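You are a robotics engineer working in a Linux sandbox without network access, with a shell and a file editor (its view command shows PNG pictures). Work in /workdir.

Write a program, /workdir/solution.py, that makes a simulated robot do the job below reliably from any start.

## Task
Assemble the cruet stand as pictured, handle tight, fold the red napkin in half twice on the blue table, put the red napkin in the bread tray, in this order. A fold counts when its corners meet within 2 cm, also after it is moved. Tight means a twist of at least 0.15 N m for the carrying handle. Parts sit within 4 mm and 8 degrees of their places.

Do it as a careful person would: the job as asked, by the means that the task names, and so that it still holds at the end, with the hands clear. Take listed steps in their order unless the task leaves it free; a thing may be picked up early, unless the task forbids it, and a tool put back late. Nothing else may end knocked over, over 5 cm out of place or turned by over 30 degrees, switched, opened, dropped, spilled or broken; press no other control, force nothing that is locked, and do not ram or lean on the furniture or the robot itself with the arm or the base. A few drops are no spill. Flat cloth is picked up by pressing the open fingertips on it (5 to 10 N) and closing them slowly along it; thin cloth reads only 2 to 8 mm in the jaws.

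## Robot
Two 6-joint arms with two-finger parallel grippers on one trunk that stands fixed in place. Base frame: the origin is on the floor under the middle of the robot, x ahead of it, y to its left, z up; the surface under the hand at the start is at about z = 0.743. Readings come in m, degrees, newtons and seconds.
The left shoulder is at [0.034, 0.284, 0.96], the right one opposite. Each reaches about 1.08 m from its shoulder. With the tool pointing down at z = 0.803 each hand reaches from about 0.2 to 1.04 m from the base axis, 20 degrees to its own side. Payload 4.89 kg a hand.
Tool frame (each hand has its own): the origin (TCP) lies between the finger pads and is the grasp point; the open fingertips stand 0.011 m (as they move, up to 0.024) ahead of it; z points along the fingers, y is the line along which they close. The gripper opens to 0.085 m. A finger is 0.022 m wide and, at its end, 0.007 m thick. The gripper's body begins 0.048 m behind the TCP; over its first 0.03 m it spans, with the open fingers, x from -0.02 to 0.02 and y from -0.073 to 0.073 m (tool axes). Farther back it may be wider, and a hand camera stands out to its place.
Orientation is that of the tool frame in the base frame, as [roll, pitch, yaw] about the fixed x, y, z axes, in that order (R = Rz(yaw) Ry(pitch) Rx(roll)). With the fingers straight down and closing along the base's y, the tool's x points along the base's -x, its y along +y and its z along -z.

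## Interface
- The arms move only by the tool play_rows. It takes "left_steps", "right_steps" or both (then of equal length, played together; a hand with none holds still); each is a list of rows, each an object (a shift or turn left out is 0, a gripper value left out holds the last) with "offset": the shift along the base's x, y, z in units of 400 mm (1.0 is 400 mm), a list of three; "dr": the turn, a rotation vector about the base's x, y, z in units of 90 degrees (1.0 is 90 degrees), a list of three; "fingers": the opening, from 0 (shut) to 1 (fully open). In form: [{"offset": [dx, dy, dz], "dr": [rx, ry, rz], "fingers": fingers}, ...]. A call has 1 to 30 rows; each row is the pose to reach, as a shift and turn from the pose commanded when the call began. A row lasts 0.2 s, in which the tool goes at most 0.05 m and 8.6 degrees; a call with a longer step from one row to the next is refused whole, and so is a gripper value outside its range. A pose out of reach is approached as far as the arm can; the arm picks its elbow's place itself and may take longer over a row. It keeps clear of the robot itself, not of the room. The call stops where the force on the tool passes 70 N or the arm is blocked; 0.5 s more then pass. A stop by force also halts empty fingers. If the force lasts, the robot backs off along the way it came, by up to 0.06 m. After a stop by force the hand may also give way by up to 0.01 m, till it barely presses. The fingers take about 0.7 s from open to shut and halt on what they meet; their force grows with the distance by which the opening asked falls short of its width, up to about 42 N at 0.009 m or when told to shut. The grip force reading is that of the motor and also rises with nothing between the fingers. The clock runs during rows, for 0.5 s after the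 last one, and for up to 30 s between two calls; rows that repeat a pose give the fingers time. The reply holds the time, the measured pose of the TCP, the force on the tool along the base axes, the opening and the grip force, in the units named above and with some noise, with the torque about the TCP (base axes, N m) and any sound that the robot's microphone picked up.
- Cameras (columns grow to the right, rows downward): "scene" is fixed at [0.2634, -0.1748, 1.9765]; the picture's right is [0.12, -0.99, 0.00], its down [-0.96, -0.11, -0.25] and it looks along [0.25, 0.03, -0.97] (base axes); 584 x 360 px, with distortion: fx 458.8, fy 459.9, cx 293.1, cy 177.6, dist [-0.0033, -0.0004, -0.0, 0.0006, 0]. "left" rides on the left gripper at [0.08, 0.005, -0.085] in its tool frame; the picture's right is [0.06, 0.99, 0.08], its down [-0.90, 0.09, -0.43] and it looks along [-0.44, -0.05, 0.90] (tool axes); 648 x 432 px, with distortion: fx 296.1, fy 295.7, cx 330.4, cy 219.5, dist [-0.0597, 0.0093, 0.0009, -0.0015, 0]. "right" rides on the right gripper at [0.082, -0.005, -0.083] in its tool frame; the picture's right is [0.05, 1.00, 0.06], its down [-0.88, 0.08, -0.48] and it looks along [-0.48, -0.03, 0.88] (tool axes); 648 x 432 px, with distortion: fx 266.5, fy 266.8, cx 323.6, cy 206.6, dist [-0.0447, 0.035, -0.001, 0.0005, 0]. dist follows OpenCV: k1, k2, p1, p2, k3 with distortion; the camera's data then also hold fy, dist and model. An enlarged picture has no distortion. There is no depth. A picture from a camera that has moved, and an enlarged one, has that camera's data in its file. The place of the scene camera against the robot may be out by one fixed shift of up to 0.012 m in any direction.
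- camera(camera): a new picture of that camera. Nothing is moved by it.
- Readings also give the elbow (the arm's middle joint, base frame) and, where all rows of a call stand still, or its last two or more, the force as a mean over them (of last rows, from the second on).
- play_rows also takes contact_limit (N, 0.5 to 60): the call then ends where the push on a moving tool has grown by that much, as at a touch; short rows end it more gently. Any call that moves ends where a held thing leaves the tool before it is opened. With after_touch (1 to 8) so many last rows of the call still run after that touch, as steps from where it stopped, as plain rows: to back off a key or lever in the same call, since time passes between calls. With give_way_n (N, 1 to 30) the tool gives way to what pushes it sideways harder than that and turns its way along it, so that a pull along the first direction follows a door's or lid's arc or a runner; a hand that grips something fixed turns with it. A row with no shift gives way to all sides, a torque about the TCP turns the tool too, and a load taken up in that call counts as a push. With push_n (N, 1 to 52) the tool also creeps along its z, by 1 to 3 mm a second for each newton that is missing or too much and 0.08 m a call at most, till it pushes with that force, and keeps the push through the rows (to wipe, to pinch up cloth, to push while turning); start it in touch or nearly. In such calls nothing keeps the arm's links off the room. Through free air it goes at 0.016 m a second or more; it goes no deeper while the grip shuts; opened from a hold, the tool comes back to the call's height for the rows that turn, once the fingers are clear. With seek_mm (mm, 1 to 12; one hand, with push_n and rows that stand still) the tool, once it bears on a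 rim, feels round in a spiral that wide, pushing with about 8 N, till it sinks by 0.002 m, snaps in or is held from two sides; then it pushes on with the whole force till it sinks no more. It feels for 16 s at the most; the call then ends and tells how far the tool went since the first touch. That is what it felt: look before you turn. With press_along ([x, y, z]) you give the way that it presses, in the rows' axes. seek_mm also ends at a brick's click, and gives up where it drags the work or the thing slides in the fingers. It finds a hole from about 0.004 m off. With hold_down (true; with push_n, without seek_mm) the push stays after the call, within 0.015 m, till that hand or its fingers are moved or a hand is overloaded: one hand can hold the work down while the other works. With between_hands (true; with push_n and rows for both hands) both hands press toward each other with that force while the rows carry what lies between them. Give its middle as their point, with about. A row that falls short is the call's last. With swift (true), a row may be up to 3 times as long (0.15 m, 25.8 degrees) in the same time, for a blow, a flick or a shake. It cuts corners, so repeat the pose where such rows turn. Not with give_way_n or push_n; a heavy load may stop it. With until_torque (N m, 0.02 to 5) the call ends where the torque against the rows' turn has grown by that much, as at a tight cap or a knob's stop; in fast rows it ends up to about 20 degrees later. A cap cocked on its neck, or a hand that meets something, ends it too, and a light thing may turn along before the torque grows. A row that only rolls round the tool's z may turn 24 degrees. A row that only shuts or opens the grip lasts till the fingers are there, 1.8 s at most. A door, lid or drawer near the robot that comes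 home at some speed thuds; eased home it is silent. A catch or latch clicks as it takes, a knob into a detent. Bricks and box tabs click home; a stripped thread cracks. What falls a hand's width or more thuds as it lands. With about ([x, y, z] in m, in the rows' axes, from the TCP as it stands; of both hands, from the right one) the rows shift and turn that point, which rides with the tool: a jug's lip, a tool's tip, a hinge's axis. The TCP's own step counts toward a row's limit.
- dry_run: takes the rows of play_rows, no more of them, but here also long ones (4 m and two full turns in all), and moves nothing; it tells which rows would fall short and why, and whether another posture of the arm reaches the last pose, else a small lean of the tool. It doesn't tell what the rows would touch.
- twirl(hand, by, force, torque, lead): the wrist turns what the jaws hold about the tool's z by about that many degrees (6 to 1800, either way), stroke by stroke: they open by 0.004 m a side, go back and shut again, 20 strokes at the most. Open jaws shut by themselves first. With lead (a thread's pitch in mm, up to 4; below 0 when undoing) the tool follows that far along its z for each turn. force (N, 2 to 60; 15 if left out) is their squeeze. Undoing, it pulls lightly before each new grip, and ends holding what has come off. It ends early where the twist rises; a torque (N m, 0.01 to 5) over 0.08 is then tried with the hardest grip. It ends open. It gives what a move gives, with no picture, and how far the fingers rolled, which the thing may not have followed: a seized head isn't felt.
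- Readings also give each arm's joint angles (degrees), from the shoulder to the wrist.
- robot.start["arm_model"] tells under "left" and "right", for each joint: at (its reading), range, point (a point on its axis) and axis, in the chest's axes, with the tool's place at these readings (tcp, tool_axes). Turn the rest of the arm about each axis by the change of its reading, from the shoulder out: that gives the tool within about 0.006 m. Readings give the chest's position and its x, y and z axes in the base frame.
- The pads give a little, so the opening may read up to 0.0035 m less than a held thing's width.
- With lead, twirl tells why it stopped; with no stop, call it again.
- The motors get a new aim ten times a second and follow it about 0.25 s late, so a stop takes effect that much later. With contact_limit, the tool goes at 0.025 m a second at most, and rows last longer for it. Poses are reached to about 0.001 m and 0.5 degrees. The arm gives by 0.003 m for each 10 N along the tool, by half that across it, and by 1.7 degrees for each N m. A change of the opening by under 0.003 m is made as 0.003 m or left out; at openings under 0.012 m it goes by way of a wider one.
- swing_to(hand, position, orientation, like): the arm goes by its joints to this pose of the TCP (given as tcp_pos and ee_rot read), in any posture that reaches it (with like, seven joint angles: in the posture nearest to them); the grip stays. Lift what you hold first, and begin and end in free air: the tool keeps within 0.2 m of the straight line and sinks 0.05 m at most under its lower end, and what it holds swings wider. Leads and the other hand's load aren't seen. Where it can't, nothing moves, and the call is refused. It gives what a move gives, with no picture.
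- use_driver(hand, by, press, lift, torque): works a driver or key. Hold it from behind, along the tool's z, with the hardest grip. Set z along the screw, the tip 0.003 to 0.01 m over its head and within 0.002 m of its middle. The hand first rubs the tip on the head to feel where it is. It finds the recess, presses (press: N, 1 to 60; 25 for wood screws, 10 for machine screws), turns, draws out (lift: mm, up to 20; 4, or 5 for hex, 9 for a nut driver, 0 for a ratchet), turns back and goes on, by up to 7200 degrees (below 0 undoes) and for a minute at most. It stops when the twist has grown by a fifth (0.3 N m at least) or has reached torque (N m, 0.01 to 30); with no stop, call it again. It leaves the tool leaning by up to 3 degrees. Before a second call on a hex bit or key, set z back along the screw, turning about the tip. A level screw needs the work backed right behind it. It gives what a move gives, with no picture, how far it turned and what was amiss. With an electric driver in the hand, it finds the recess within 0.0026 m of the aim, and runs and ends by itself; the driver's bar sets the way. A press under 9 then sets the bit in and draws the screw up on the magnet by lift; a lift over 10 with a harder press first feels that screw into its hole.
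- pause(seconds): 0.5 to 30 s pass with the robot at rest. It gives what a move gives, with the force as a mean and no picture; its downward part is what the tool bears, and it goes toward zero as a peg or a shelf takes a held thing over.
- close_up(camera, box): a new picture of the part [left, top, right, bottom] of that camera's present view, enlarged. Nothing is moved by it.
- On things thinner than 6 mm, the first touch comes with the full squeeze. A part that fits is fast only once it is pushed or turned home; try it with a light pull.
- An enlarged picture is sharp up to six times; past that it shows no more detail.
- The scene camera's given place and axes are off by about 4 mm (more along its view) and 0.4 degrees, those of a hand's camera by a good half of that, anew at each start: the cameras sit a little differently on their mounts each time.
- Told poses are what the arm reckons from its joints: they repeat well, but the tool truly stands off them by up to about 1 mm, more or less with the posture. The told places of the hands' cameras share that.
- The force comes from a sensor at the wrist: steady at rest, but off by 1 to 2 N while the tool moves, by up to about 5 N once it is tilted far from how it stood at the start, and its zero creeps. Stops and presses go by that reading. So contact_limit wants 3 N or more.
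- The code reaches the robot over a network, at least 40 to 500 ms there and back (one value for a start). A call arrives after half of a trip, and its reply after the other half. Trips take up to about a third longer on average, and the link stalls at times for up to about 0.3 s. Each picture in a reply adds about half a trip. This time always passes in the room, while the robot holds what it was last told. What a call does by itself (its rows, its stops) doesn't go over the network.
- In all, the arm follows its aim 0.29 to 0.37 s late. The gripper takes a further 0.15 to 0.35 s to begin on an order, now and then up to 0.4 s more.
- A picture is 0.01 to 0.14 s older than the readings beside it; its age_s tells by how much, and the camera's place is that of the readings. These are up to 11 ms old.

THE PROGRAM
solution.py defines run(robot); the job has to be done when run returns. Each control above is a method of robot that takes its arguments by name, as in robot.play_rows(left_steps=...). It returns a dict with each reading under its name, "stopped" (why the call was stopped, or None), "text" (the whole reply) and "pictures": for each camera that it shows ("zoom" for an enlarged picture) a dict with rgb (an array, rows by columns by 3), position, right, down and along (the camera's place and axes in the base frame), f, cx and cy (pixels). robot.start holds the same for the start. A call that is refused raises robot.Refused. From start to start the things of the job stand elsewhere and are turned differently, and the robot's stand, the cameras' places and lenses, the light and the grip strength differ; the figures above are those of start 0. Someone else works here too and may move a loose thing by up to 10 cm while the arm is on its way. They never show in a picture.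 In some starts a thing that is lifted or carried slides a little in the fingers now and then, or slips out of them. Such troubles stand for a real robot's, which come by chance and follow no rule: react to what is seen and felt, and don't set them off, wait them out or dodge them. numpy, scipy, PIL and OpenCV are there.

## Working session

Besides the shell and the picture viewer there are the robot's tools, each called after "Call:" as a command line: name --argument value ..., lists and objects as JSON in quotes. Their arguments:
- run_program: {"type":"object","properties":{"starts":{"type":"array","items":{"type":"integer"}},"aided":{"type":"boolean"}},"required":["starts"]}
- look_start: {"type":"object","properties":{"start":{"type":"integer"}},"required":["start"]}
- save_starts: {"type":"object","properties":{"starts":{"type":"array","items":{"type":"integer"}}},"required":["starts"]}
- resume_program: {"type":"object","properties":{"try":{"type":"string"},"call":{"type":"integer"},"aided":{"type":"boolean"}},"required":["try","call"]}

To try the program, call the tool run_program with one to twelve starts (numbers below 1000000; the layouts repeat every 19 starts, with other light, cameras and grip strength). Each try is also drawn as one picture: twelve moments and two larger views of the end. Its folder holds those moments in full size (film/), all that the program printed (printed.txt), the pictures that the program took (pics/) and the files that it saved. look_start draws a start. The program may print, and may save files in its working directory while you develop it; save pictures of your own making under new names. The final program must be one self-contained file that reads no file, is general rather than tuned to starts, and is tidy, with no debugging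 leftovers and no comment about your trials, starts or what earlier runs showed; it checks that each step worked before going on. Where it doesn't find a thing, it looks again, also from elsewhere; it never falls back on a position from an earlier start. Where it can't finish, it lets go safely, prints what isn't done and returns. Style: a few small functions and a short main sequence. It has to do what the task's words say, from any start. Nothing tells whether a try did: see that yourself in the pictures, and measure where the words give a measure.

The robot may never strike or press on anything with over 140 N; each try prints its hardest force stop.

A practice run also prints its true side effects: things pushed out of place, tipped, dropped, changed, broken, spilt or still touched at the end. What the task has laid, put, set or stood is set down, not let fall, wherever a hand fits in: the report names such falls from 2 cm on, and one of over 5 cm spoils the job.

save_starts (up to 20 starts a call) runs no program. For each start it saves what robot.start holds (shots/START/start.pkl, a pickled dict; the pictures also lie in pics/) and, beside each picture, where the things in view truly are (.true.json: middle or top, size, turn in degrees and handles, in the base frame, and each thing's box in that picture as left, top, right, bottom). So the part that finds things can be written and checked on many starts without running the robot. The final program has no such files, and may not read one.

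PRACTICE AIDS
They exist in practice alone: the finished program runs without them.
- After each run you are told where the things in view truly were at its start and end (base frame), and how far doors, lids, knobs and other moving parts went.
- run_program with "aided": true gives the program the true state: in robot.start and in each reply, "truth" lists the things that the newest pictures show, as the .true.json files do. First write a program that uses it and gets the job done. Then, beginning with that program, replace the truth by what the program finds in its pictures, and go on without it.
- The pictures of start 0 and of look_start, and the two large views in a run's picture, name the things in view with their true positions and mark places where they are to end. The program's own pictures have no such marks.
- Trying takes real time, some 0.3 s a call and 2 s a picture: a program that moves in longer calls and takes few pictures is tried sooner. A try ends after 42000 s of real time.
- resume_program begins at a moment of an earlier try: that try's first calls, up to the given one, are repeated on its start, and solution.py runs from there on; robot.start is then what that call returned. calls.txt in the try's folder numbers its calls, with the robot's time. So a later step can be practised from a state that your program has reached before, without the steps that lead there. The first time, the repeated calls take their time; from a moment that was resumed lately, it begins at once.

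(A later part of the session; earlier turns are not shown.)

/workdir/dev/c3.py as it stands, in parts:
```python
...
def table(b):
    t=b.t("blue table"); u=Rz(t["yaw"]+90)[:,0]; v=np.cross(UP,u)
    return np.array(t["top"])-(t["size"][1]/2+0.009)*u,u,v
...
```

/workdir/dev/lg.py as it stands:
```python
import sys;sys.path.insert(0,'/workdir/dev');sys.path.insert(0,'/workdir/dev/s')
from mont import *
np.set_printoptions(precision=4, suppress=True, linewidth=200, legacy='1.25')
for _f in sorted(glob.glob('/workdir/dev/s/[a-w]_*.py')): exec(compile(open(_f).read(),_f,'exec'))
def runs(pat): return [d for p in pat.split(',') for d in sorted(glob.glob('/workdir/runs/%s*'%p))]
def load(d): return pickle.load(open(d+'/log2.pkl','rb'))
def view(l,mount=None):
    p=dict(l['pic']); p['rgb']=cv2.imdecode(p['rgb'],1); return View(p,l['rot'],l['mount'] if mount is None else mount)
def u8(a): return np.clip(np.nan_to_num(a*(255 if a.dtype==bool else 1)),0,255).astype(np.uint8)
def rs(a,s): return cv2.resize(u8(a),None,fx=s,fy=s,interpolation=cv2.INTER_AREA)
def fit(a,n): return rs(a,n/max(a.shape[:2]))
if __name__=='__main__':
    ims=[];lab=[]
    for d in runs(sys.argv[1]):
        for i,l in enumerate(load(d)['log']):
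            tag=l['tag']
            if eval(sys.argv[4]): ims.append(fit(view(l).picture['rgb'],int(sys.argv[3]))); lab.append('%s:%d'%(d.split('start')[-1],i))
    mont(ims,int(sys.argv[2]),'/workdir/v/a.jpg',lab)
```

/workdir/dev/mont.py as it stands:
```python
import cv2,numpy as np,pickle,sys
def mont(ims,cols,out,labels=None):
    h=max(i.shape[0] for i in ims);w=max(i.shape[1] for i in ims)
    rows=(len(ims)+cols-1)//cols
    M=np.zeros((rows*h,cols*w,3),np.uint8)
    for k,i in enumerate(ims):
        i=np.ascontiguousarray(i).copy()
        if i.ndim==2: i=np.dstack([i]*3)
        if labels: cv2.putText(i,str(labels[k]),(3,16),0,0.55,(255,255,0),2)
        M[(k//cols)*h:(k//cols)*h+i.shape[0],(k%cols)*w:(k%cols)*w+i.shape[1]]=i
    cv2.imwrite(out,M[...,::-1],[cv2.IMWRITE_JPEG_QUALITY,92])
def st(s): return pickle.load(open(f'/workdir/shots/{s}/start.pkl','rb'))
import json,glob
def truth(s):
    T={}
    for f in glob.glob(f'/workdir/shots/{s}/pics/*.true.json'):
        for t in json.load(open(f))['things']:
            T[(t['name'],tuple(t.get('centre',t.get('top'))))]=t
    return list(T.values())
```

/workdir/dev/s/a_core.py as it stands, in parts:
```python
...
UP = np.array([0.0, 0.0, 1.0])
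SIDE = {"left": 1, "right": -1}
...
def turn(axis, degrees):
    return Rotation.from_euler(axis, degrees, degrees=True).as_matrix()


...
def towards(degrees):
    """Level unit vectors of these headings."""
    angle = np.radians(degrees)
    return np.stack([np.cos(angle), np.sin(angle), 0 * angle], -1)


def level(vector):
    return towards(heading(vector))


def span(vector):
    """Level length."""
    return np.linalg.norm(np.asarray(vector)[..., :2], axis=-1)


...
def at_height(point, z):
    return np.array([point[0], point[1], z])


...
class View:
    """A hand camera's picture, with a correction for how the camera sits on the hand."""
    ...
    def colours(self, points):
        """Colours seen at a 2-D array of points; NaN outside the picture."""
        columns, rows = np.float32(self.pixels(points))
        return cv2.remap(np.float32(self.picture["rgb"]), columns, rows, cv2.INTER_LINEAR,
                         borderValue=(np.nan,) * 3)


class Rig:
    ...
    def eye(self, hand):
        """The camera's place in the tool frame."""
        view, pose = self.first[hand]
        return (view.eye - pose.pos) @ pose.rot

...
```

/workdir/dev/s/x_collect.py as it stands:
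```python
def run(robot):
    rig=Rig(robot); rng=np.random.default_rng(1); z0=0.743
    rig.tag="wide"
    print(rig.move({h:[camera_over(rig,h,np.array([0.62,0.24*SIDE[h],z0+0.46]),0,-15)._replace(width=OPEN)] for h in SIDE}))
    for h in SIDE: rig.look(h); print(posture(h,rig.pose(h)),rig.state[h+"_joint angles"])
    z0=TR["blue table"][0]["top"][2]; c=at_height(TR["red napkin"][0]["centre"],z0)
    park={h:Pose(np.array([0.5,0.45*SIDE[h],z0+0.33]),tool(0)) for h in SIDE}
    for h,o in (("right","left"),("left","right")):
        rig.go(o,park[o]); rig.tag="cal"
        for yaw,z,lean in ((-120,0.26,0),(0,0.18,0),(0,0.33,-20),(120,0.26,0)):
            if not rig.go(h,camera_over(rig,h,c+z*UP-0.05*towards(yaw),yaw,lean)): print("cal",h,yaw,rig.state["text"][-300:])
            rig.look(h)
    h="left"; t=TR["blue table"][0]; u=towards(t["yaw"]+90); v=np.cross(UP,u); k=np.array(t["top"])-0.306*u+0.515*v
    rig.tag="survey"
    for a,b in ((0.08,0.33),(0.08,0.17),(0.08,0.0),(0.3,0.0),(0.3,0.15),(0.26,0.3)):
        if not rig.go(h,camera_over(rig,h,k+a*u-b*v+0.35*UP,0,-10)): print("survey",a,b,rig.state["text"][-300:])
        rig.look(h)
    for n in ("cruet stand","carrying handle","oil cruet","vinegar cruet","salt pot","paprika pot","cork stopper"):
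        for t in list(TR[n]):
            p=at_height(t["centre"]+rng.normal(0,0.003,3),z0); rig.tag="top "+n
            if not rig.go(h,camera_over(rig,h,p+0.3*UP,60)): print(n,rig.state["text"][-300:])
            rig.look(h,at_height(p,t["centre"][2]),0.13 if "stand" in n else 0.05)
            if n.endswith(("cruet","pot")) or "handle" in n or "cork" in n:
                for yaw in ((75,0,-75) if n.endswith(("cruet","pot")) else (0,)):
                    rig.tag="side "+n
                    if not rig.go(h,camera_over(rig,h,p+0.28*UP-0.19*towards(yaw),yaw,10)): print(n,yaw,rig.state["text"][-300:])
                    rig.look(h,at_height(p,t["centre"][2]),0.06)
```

View /workdir/v/a.jpg

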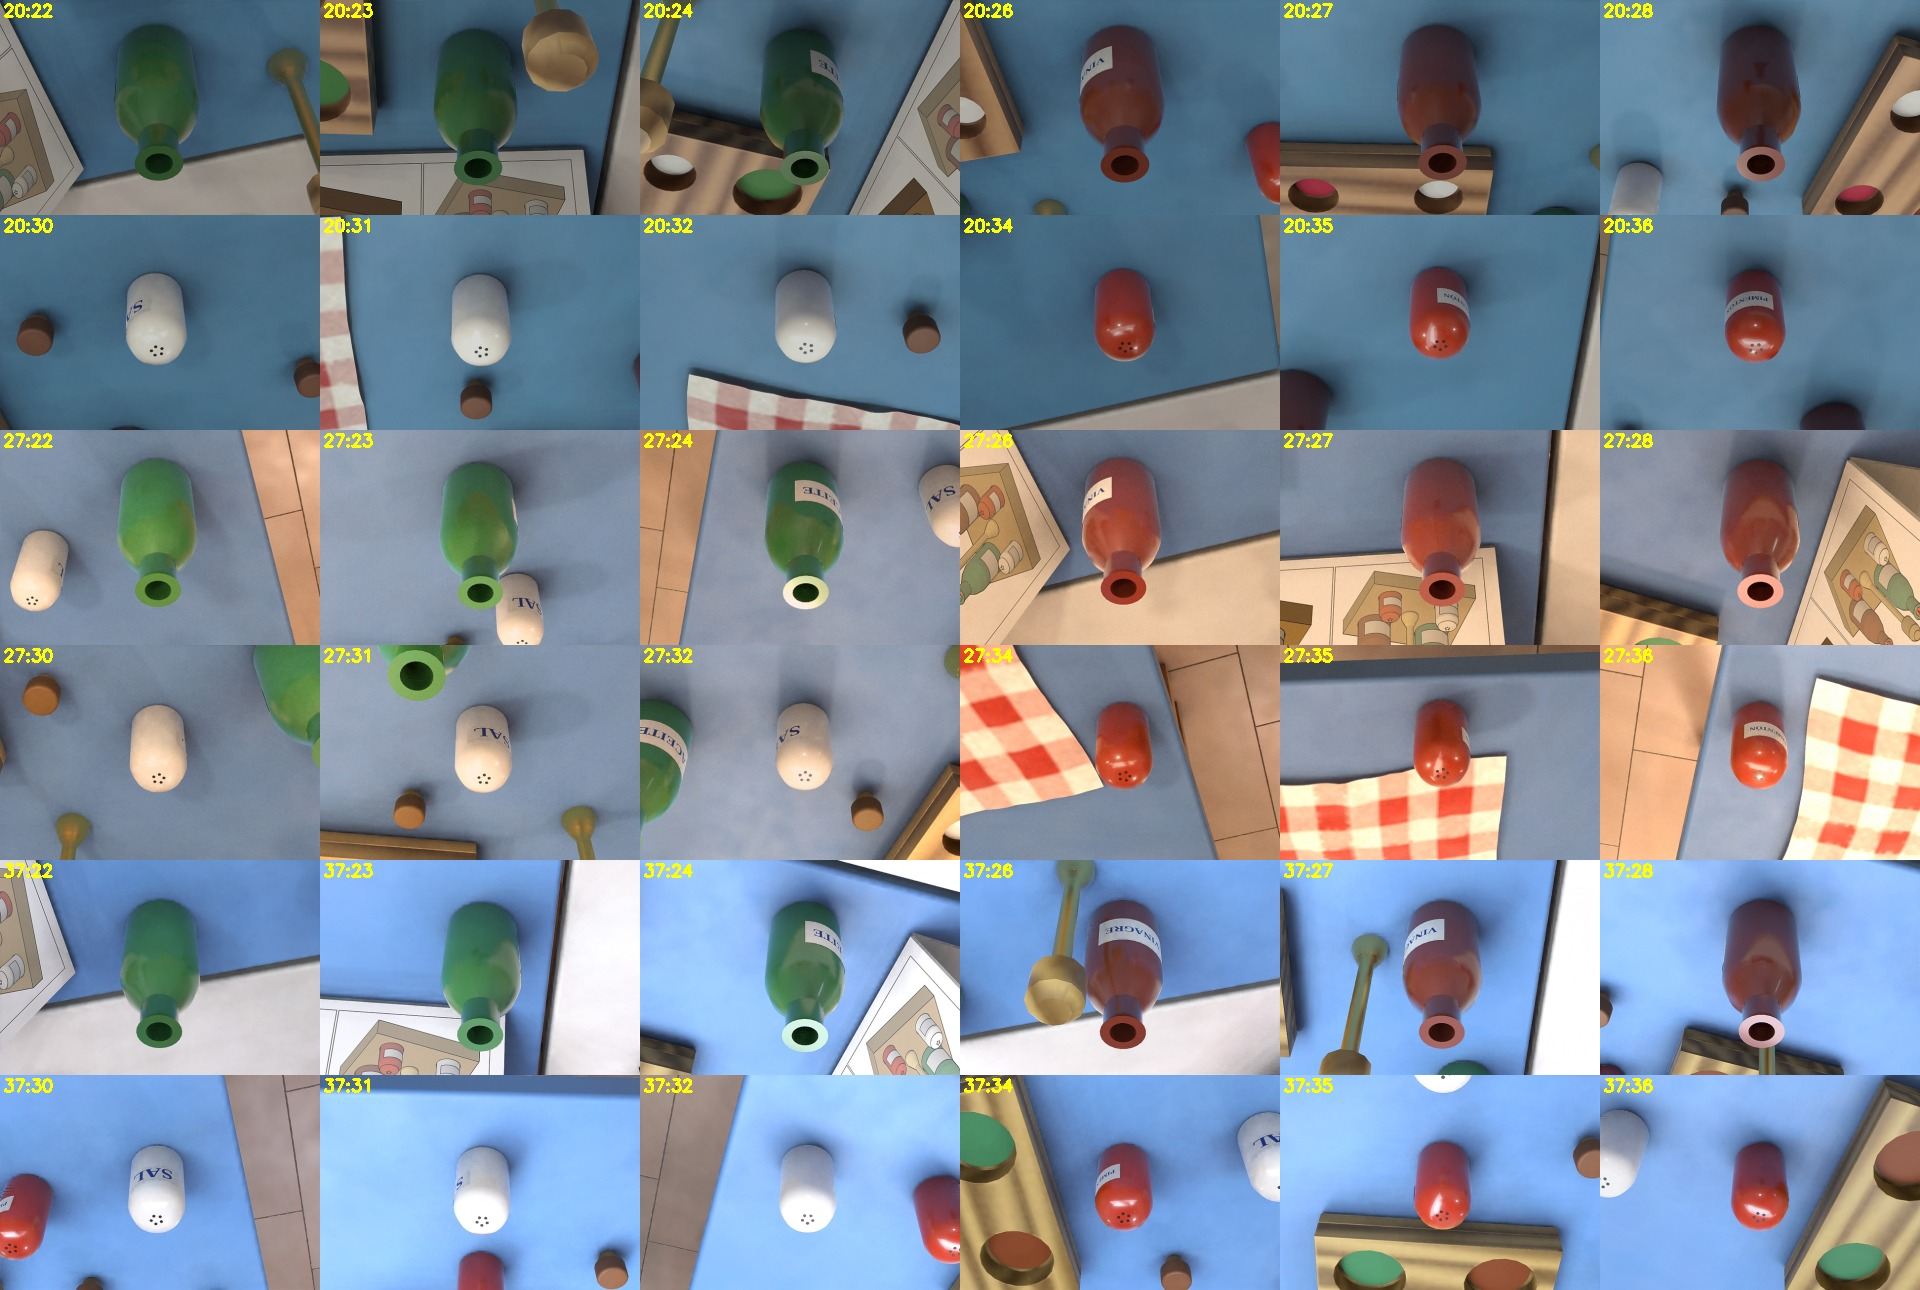

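```bash
cd /workdir && cat > dev/s/b_see.py <<'E'


# ---------------------------------------------------------------- seeing

CELL = 0.002


class Box(namedtuple("Box", "centre yaw size")):
    """A level rectangle; its size is given along its yaw and across it."""

    def point(self, ahead, left, up=0.0):
        local = np.stack(np.broadcast_arrays(ahead, left, up), -1)
        return self.centre + local @ turn("z", self.yaw).T

    def local(self, points):
        return (points - self.centre) @ turn("z", self.yaw)

    def outside(self, points):
        """How far points lie outside; below zero within."""
        return np.max(abs(self.local(points)[..., :2]) - np.array(self.size) / 2, -1)

    def grid(self, cell=CELL):
        ahead, left = (np.arange(-side / 2, side / 2 + cell / 2, cell) for side in self.size)
        return self.point(ahead[:, None], left)


def log_colour(view, points):
    return np.log(view.colours(points) + 10)


def cover(view, points):
    """From 0 where a view shows the blue table to 1 where it shows anything else."""
    small = cv2.resize(view.picture["rgb"], (108, 72), interpolation=cv2.INTER_AREA)
    lit = np.log(small[small[..., 2] > 45] + 10.0)
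    blueness = 2 * lit[:, 2] - lit[:, 0] - lit[:, 1]
    change = log_colour(view, points) - np.median(lit[blueness >= np.quantile(blueness, 0.75)], 0)
    unlike = np.maximum(change[..., :2].max(-1) - change[..., 2], -0.5 - change[..., 2])
    return np.clip(np.nan_to_num(unlike, nan=1) / 0.3 - 0.5, 0, 1)


def cover_all(views, points):
    """Where none of the views shows the table."""
    return np.min([ndimage.uniform_filter(cover(view, points), 2) for view in views], 0) > 0.5


def scan(signal, view, points, normals, reach):
    """Offsets along the normals to the sharpest change of a signal, and how strong it is."""
    steps = np.linspace(-reach, reach, 61)
    values = np.atleast_3d(signal(view, points[:, None] + steps[:, None] * normals[:, None]))
    slope = np.nan_to_num(ndimage.gaussian_filter1d(values, 2, axis=1, order=1))
    slope = 5 * np.linalg.norm(slope, axis=-1)
    return steps[slope.argmax(1)], slope.max(1)


def robust_solve(matrix, values, noise):
    """A linear fit that ignores outliers, and the share of values that agree with it."""
    fit = least_squares(lambda x: matrix @ x - values, np.zeros(matrix.shape[1]),
                        loss="soft_l1", f_scale=noise)
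    fit = least_squares(lambda x: matrix @ x - values, fit.x, loss="arctan", f_scale=noise)
    return fit.x, abs(fit.fun) < 2 * noise


def fit_box(view, box, reach, noise):
    """Fit a box to an outline on the blue table; gives the share of the outline found too."""
    for _ in range(2):
        normal = towards(np.repeat([0, 90, 180, 270], 30))
        along = np.tile(np.linspace(-0.42, 0.42, 30), 4) * (abs(normal[:, 1::-1]) @ box.size)
        local = normal * [*box.size, 0] / 2 + along[:, None] * np.cross(UP, normal)
        offset, strength = scan(cover, view, box.point(*local.T),
                                normal @ turn("z", box.yaw).T, reach)
        matrix = np.c_[normal[:, :2], abs(normal[:, :2]) / 2, -along]
        seen = strength > 0.3
        x, agrees = robust_solve(matrix * seen[:, None], offset * seen, noise)
        box = Box(box.point(*x[:2]), box.yaw + np.degrees(x[4]), box.size + x[2:4])
        reach = max(reach / 2, 6 * noise)
    return box, np.mean(agrees & seen)


def find_box(covered, allowed, grid, size, yaws):
    """The place where a box of about this size is filled and has the table all round it."""
    size, best = np.array(size), (-np.inf, None)
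    offsets = Box(np.zeros(3), 0, [2 * CELL * (size.max() // CELL)] * 2).grid()
    for yaw in yaws:
        outside = Box(np.zeros(3), yaw, size).outside(offsets)
        within, border = outside < -0.006, abs(outside - 0.012) < 0.006
        score = cv2.filter2D(np.float32(covered), -1, 2 * within / within.sum() - border / border.sum())
        cell = np.unravel_index(np.argmax(score * allowed), score.shape)
        if score[cell] > best[0]:
            best = score[cell], Box(grid[cell], yaw, size)
    return best[1]


def fit_circle(view, centre, radius, reach):
    """The level circle of this radius near a point, and the share of its rim that shows."""
    rim = towards(np.arange(0, 360, 7.5))
    places = Box(centre, 0, [2 * reach] * 2).grid(0.0007).reshape(-1, 1, 3)
    inner, outer = (log_colour(view, places + (radius + d) * rim) for d in (-0.0009, 0.0009))
    contrast = np.nan_to_num(np.linalg.norm(inner - outer, axis=-1))
    centre = places[np.minimum(contrast, 0.4).mean(1).argmax(), 0]
    offset, strength = scan(log_colour, view, centre + radius * rim, rim, 0.003)
    x, agrees = robust_solve(rim + UP, offset, 0.0003)
    share = np.mean(agrees & (strength > 0.1)) * (abs(x[2]) < 0.0011)
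    return centre + at_height(x, 0), share


def on_plane(view, pixels, z):
    """Where the rays of these pixels meet a height."""
    lens = view.picture
    matrix = [[lens["f"], 0, lens["cx"]], [0, lens.get("fy", lens["f"]), lens["cy"]], [0, 0, 1]]
    flat = cv2.undistortPoints(pixels[:, None], np.array(matrix), np.array(lens["dist"]))[:, 0]
    rays = np.c_[flat, np.ones(len(flat))] @ view.axes
    return view.eye + rays * (z - view.eye[2]) / rays[:, 2:]


def fit_mount(views, napkin):
    """The camera correction with which all views put the napkin's checks at the same places."""
    cell, patch = 0.001, napkin._replace(size=(0.28, 0.28))
    maps = [np.nan_to_num(log_colour(view, patch.grid(cell))[..., 1], nan=3) for view in views]
    maps = [np.uint8(128 + 120 * np.tanh(3 * (m - ndimage.gaussian_filter(m, 14)))) for m in maps]
    marks = cv2.goodFeaturesToTrack(maps[0], 120, 0.2, 15, blockSize=9)
    pixels = []
    for view, image in zip(views, maps):
        moved = cv2.calcOpticalFlowPyrLK(maps[0], image, marks, None, maxLevel=1)[0][:, 0]
        pixels.append(np.stack(view.pixels(patch.point(*(moved.T[::-1] * cell - 0.14))), -1))

    def scatter(mount):
        points = np.array([on_plane(View(view.picture, view.rot, mount), seen, patch.centre[2])
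                           for view, seen in zip(views, pixels)])
        return np.r_[(points[1:] - points[0])[..., :2].ravel(), 0.03 * mount]

    mount = least_squares(scatter, np.zeros(6), loss="soft_l1", f_scale=0.0005).x
    return least_squares(scatter, mount, loss="cauchy", f_scale=0.0003).x
E
cat > dev/t1.py <<'E'
from lg import *
import time
ims=[];M={}
for d in runs('025'):
    L=load(d)['log']; T=L[-1]['truth']; z0=T['blue table'][0]['top'][2]
    V=[view(l) for l in L if l['tag']=='wide']+[view(l) for l in L[:2]]
    t0=time.time()
    g=Box(np.array([0.72,0,0.743]),0,(0.9,1.6)).grid(); cov=cover_all(V,g)
    lab,n=ndimage.label(ndimage.binary_opening(~cov,iterations=2)); 
    nap=find_box(cov,1,g,(0.32,0.32),range(-20,21,4))
    im=np.dstack([u8(cov)]*3); ims.append(rs(im[::-1,::-1],0.6))
    nap=nap._replace(centre=at_height(nap.centre,z0+0.001))
    out=[]
    for h in SIDE:
        C=[view(l) for l in L if l['tag']=='cal' and l['cam']==h]; C=[C[2],C[0],C[1],C[3]]
        M[d,h]=m=fit_mount(C,nap); out.append(np.round(np.r_[m[:3]*1000,np.degrees(m[3:])],2))
    print(d[-7:],nap.centre-T['red napkin'][0]['centre'],nap.yaw,*out,round(time.time()-t0,1))
    l=[l for l in L if l['tag']=='top cruet stand'][0]; t=T['cruet stand'][0]; s=t['size'][0]/0.16
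    for m in (np.zeros(6),M[d,'left']):
        b,sh=fit_box(view(l,m),Box(at_height(t['centre'],z0+0.026*s)+[0.003,-0.003,0],t['yaw']+93,np.array([0.132,0.16])),0.014,0.0004)
        print('   stand',np.round((b.centre-t['centre'])[:2]*1000,1),round(b.yaw-90-t['yaw'],1),b.size,t['size'],sh)
pickle.dump(M,open('dev/mounts.pkl','wb'))
mont(ims,4,'v/a.jpg')
E
python dev/t1.py
```

```text
start20 [-0.002  0.003  0.001] -4 [-2.91  0.59  3.75 -0.17 -0.08 -0.22] [-1.1   1.97  6.12  0.28 -0.2  -0.36] 0.7
   stand [-1.  -3.5] -0.2 [0.1307 0.1591] [0.157, 0.13, 0.037] 0.675
   stand [-0.5  0.3] -0.0 [0.129  0.1567] [0.157, 0.13, 0.037] 0.6666666666666666
start22 [ 0.003 -0.001  0.   ] 0 [ 2.98  1.28 -3.49 -0.17 -0.46 -0.09] [ 0.08  0.25  1.2  -0.08 -0.41  0.2 ] 0.6
   stand [ 51.1 890.1] -0.2 [ 0.1317 -1.6274] [0.162, 0.133, 0.038] 0.65
   stand [  95.3 1783.4] -0.2 [ 0.1335 -3.4132] [0.162, 0.133, 0.038] 0.65
start27 [-0.001  0.005  0.001] 0 [ 1.03  0.74  0.9   0.11 -0.76 -0.13] [ 0.87 -1.49  5.82  0.07 -0.62  0.04] 0.5
   stand [-1.7 -1.9] -0.6 [0.1243 0.1502] [0.15, 0.124, 0.036] 0.9416666666666667
   stand [-0.4  0.7] -0.4 [0.1238 0.1497] [0.15, 0.124, 0.036] 0.9333333333333333
start30 [ 0.001 -0.004  0.   ] -4 [ 1.27  1.97  0.05 -0.02 -0.23 -0.36] [ 0.22  0.93  3.3  -0.48 -0.5   0.28] 0.6
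   stand [1.5 0.4] 0.1 [0.1305 0.1578] [0.158, 0.131, 0.038] 0.7833333333333333
   stand [-0.3  1.4] 0.4 [0.1305 0.1578] [0.158, 0.131, 0.038] 0.7833333333333333
start32 [ 0.003 -0.001  0.   ] -8 [-1.23  1.66  2.12  0.09 -0.1  -0.07] [ 0.18  0.2   4.79  0.2  -0.09 -0.32] 0.5
   stand [-0.2 -1.8] 0.3 [0.1341 0.162 ] [0.162, 0.133, 0.038] 0.9666666666666667
   stand [-0.4  0.3] 0.4 [0.1331 0.1608] [0.162, 0.133, 0.038] 0.9583333333333334
start35 [ 0.    -0.004  0.   ] -4 [ 1.95  0.07  3.16 -0.18 -0.52 -0.08] [ 1.27  2.71  6.77 -0.13 -0.19 -0.1 ] 0.6
   stand [ 0.3 -0.8] -0.3 [0.1308 0.1592] [0.158, 0.13, 0.037] 0.6416666666666667
   stand [-0.2  0.3] -0.3 [0.1294 0.1574] [0.158, 0.13, 0.037] 0.6416666666666667
start36 [0.    0.003 0.001] -4 [ 2.82  1.98 -3.94 -0.06 -0.21 -0.15] [ 3.45  0.52 -0.53 -0.18 -0.27 -0.24] 0.5
   stand [ 2.7 -0.1] -0.1 [0.1269 0.1537] [0.156, 0.129, 0.037] 1.0
   stand [-0.2 -0.5] 0.1 [0.1287 0.1559] [0.156, 0.129, 0.037] 1.0
start37 [-0.002 -0.001  0.001] -4 [ 0.42 -2.83  2.73 -0.31  0.38  0.01] [ 2.61  1.66 -4.78  0.03 -0.28 -0.09] 0.6
   stand [-0.1  2.6] 0.1 [0.1243 0.1503] [0.15, 0.123, 0.036] 0.8083333333333333
   stand [-0.2 -0.1] 0.0 [0.1231 0.1487] [0.15, 0.123, 0.036] 0.8083333333333333
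```

View /workdir/v/a.jpg

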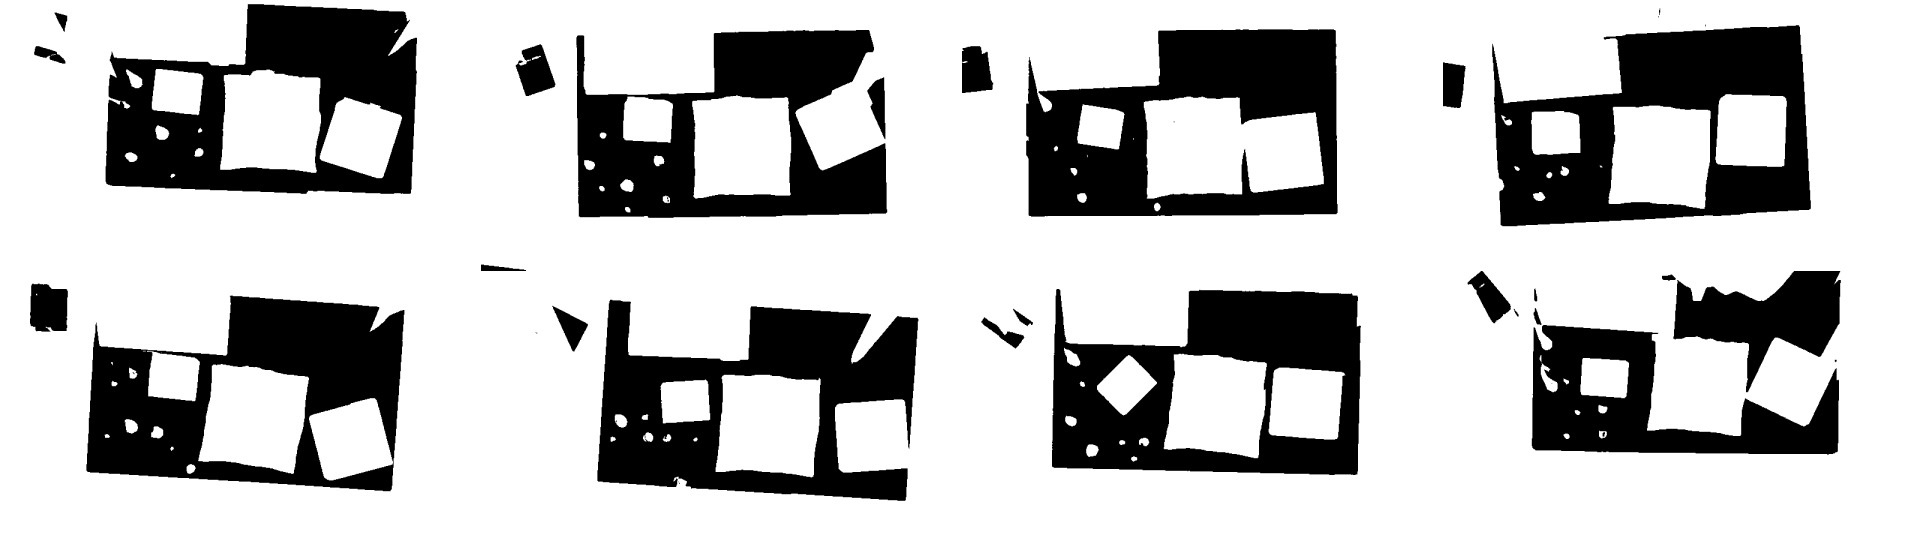

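```bash
cd /workdir && python - <<'E'
import re
s=open('dev/s/b_see.py').read()
s=s.replace("matrix = np.c_[normal[:, :2], abs(normal[:, :2]) / 2, -along]","matrix = np.c_[normal[:, :2], -along, abs(normal[:, :2]) @ box.size / 2]")
s=s.replace("box.yaw + np.degrees(x[4]), box.size + x[2:4])","box.yaw + np.degrees(x[2]), (1 + x[3]) * np.array(box.size))")
open('dev/s/b_see.py','w').write(s)
E
cat > dev/t2.py <<'E'
from lg import *
M=pickle.load(open('dev/mounts.pkl','rb')); ims=[]; pr=[]
def circ(v,c,r,reach):
    rim=towards(np.arange(0,360,5.))
    for re in (reach,0.002):
        o,s=scan(log_colour,v,c+r*rim,rim,re); x,a=robust_solve(rim+UP,o,0.0003); c=c+at_height(x,0); r+=x[2]
    return c,r,a.mean()
for d in runs('025'):
    L=load(d)['log']; T=L[-1]['truth']; z0=T['blue table'][0]['top'][2]; m=M[d,'left']
    l=[l for l in L if l['tag']=='top cruet stand'][0]; t=T['cruet stand'][0]; s=t['size'][0]/0.16; v=view(l,m)
    b,sh=fit_box(v,Box(at_height(t['centre'],z0+0.026*s)+[0.003,-0.003,0],t['yaw']+93,np.array([0.132,0.16])),0.014,0.0004); s=b.size[1]/0.16
    print(d[-2:],np.round((b.centre-t['centre'])[:2]*1000,1),round(s*160,1),t['size'][0],end=' ')
    for a,l_,r in ((0.03,0.045,0.025),(0.03,-0.045,0.025),(-0.038,0.045,0.018),(-0.038,-0.045,0.018)):
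        c,sh=fit_circle(v,b.point(a*s,l_*s),r*s,0.008); c,r,a=circ(v,c,r*s,0.004); print(np.round(b.local(c)[:2]/s*1000,1),round(r/s*1000,1),end=' ')
    print()
    if d[-2:] in ('27','36'): ims.append(u8(v.colours(b._replace(size=(0.18*s,0.18*s)).grid(0.0003*s)))[::-1,::-1])
    for n,h,r in (('carrying handle',.118,.0135),('oil cruet',.06,.0235),('oil cruet',.096,.0135),('oil cruet',.096,.0075),('salt pot',.04,.0165),('cork stopper',.022,.0105)):
        l=[l for l in L if l['tag']=='top '+n][0]; t=min(T[n],key=lambda t:span(t['centre']-l['args'][0])); c,r,a=circ(view(l,m),at_height(t['centre'],z0+h*s),r*s,0.003); print('  ',np.round((c-t['centre'])[:2]*1000,1),round(r/s*1000,1),end='')
    print()
    if d[-2:]=='36':
      for n in ('carrying handle','vinegar cruet','paprika pot','cork stopper'):
        l=[l for l in L if l['tag']=='side '+n][-1]; v=view(l,m); t=min(T[n],key=lambda t:span(t['centre']-l['args'][0])); c=at_height(t['centre'],z0); sd=np.cross(UP,level(c-v.eye))
        P=c+s*(np.arange(0.14,-0.01,-0.00025)[:,None,None]*UP+np.arange(-0.0375,0.0375,0.00025)[None,:,None]*sd); im=u8(v.colours(P)); im[::40,:12]=255; im[::40,145:155]=255; pr.append(im)
mont(ims+[np.hstack(pr[:2]),np.hstack(pr[2:])],4,'v/a.jpg')
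E
python dev/t2.py
```

```text
20 [-0.5  0.4] 156.4 0.157 [31.7 43.7] 24.2 [ 31.9 -43.6] 24.2 [-37.   43.7] 17.3 [-34.4 -40.9] 14.0 
   [-0.7 -0.6] 13.4   [-0.2  0.3] 22.9   [-0.1  0.1] 11.9   [-0.1  0.1] 6.9   [-0.2  0.3] 16.5   [-0.5  0.8] 10.3
22 [-1.  -1.6] 161.8 0.162 [31.6 43.7] 24.1 [ 31.7 -43.4] 24.1 [-37.   43.6] 17.1 [-34.5 -40.8] 14.0 
   [-0.6 -2.3] 13.3   [-1.  -0.7] 22.8   [-1.  -1.1] 11.9   [-1. -1.] 6.8   [-0.8 -1. ] 16.5   [-0.9 -0.7] 10.2
27 [-0.4  0.7] 149.9 0.15 [31.7 43.3] 24.1 [ 31.6 -44. ] 24.1 [-36.9  43.3] 17.1 [-36.8 -43.9] 17.2 
   [-0.7 -0.4] 13.3   [0.1 0.6] 22.8   [0.  0.3] 11.9   [0.  0.3] 6.8   [-0.7  0.3] 16.5   [-0.3  0.2] 10.3
30 [-0.3  1.3] 158.0 0.158 [31.6 43.4] 24.1 [ 31.6 -43.9] 24.2 [-36.9  43.4] 17.1 [-36.8 -43.8] 17.3 
   [-0.8  0.1] 13.3   [-0.6  0.7] 22.8   [-0.7  0.3] 11.9   [-0.7  0.3] 6.8   [-0.5  0.3] 16.6   [-0.3  0.5] 10.3
32 [-0.4  0.3] 160.9 0.162 [31.7 43.4] 24.2 [ 31.7 -44. ] 24.3 [-37.   43.4] 17.3 [-36.8 -44. ] 17.4 
   [-0.3 -0.3] 13.4   [-0.1 -0.7] 22.8   [-0.2 -1. ] 12.0   [-0.2 -0.9] 6.9   [-0.5  0. ] 16.6   [0.1 0.2] 10.3
35 [-0.2  0.7] 156.7 0.158 [31.8 43.6] 24.2 [ 31.7 -43.7] 24.2 [-37.   43.8] 17.3 [-34.8 -40.6] 14.0 
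   [-0.5 -0.5] 13.4   [-0.4  0.4] 22.8   [-0.4  0. ] 11.9   [-0.4  0. ] 6.9   [-0.4 -0.2] 16.5   [-0.9  0.2] 10.3
36 [-0.1 -0.5] 156.0 0.156 [31.5 43.6] 24.1 [ 31.5 -43.7] 24.1 [-37.1  43.7] 17.1 [-36.9 -43.6] 17.3 
   [ 0.2 -0.3] 13.3   [0.  0.8] 22.3   [ 0.3 -0. ] 11.9   [0.3 0. ] 6.8   [ 0.1 -0.1] 16.5   [ 0.5 -0.2] 10.3
37 [-0.2 -0.1] 149.0 0.15 [31.8 43.7] 24.4 [ 31.8 -43.9] 24.2 [-36.9  44.1] 17.2 [-36.8 -43.6] 17.3 
   [ 0.2 -0.3] 13.4   [0.3 0.4] 22.9   [0.5 0.3] 12.0   [0.5 0.3] 6.9   [ 0.4 -0.4] 16.6   [0.1 0.3] 10.3
```

View /workdir/v/a.jpg

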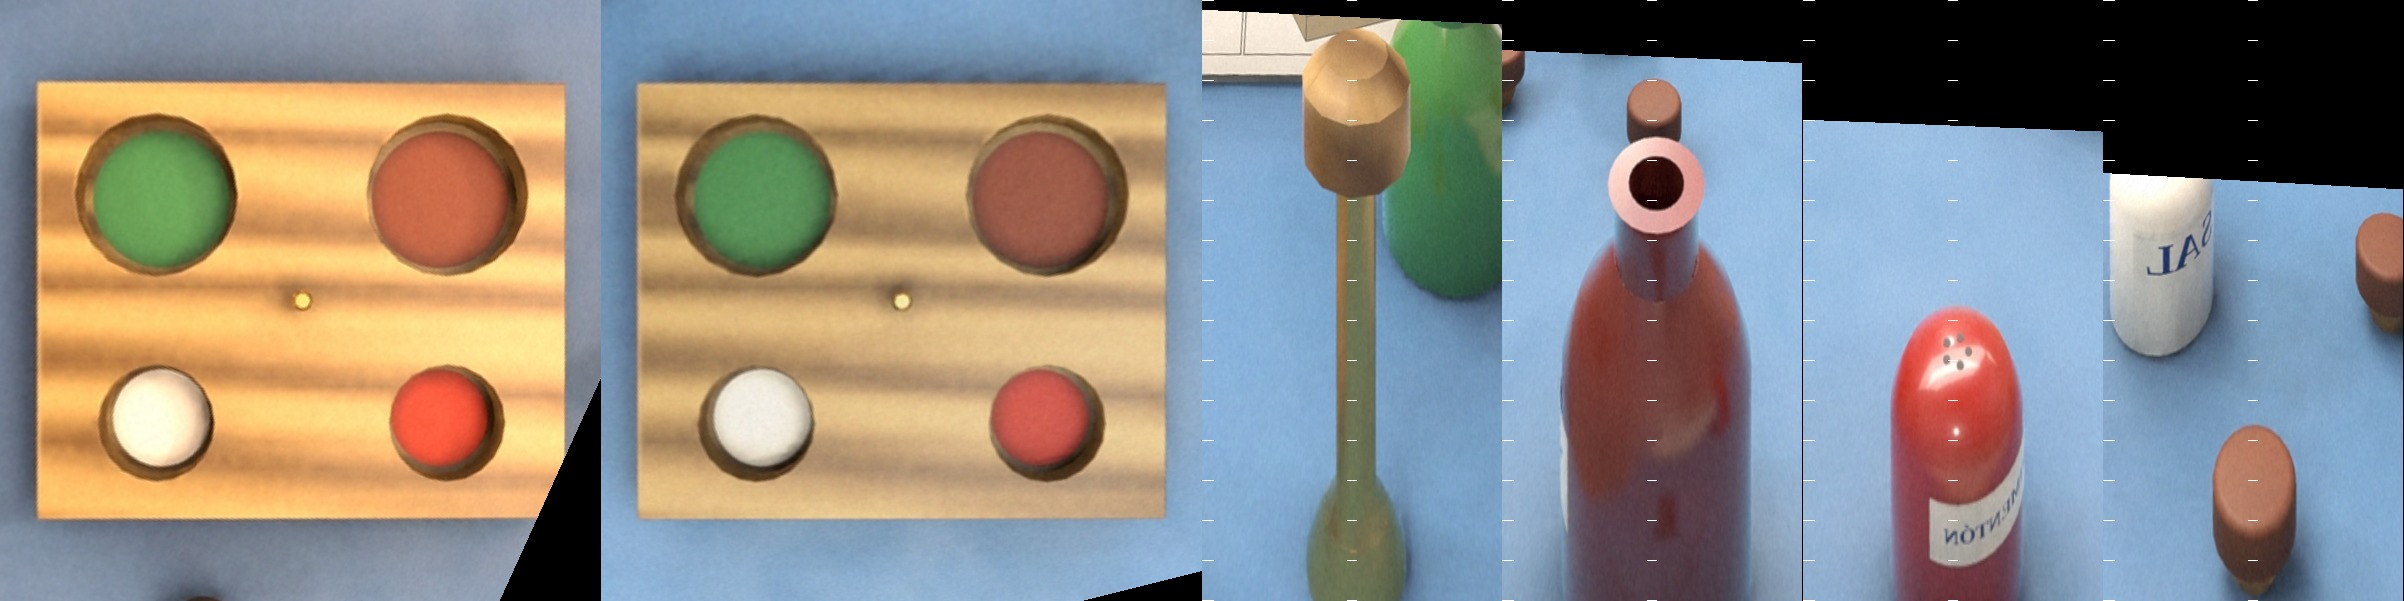

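```bash
cd /workdir && grep -l until_torque runs/*/solution.py | tail -3; f=$(grep -l until_torque runs/*/solution.py | tail -1); sed -n '/^def main/,$p' $f; cut -c1-330 $(dirname $f)/printed.txt | tail -22
```

```text
runs/006_start5/solution.py
def main(b):
    L="left"; p=b.p(L)
    for k in range(7):
        b.grip(L,0.04)
        b.go(L,p,tool(0)); b.go(L,p,tool(110))
        b.grip(L,0.03,0.0)
        r=turn(b,210,8,push_n=15,until_torque=0.12); rep(b,"stroke")
        if r["stopped"]: break
    b.pic(L); print(b.t("carrying handle")["yaw"],b.t("cruet stand")["yaw"])
    for k in range(14):
        turn(b,4,1,push_n=25); rep(b,"fine")
        if k%2: b.pic(L); print(b.t("carrying handle")["yaw"],b.t("cruet stand")["yaw"])
    for k in range(8):
        turn(b,-2,1,push_n=25); rep(b,"undo")
    b.pic(L); print(b.t("carrying handle")["yaw"],b.t("cruet stand")["yaw"])
-5.0 -94.0
fine t 133.3 z 0.8811 yaw 75.9 F [-9.0, 0.9, 25.4] Mz 0.3  []
fine t 135.5 z 0.8806 yaw 72.1 F [-6.1, 1.2, 23.4] Mz 0.35  []
-5.0 -94.0
fine t 138.0 z 0.8796 yaw 68.1 F [-5.1, 1.9, 22.7] Mz 0.32  []
fine t 140.2 z 0.8788 yaw 64.0 F [-9.7, 1.6, 24.6] Mz 0.25  []
-5.0 -94.0
fine t 142.7 z 0.8777 yaw 59.9 F [-8.0, 1.4, 25.0] Mz 0.23  []
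fine t 144.9 z 0.8772 yaw 55.9 F [-5.1, 2.1, 22.5] Mz 0.36  []
-5.0 -94.0
fine t 147.4 z 0.8763 yaw 51.9 F [-5.9, 1.2, 24.6] Mz 0.28  []
fine t 149.7 z 0.8753 yaw 47.8 F [-4.7, 1.8, 22.8] Mz 0.23  []
-5.0 -94.0
undo t 151.7 z 0.8752 yaw 49.0 F [-6.2, 1.7, 24.2] Mz -0.2  []
undo t 153.6 z 0.8752 yaw 50.8 F [-6.7, 1.5, 26.3] Mz -0.19  []
undo t 155.4 z 0.8752 yaw 53.1 F [-6.8, 2.1, 26.5] Mz -0.18  []
undo t 157.2 z 0.8752 yaw 55.1 F [-6.1, 1.6, 24.5] Mz -0.18  []
undo t 159.1 z 0.8752 yaw 57.0 F [-5.5, 1.1, 24.7] Mz -0.18  []
undo t 160.9 z 0.8752 yaw 58.9 F [-6.2, 1.6, 25.2] Mz -0.17  []
undo t 162.7 z 0.8752 yaw 61.0 F [-6.4, 1.5, 25.0] Mz -0.14  []
undo t 164.6 z 0.8752 yaw 63.1 F [-5.8, 1.7, 25.1] Mz -0.15  []
10.0 -94.0
```

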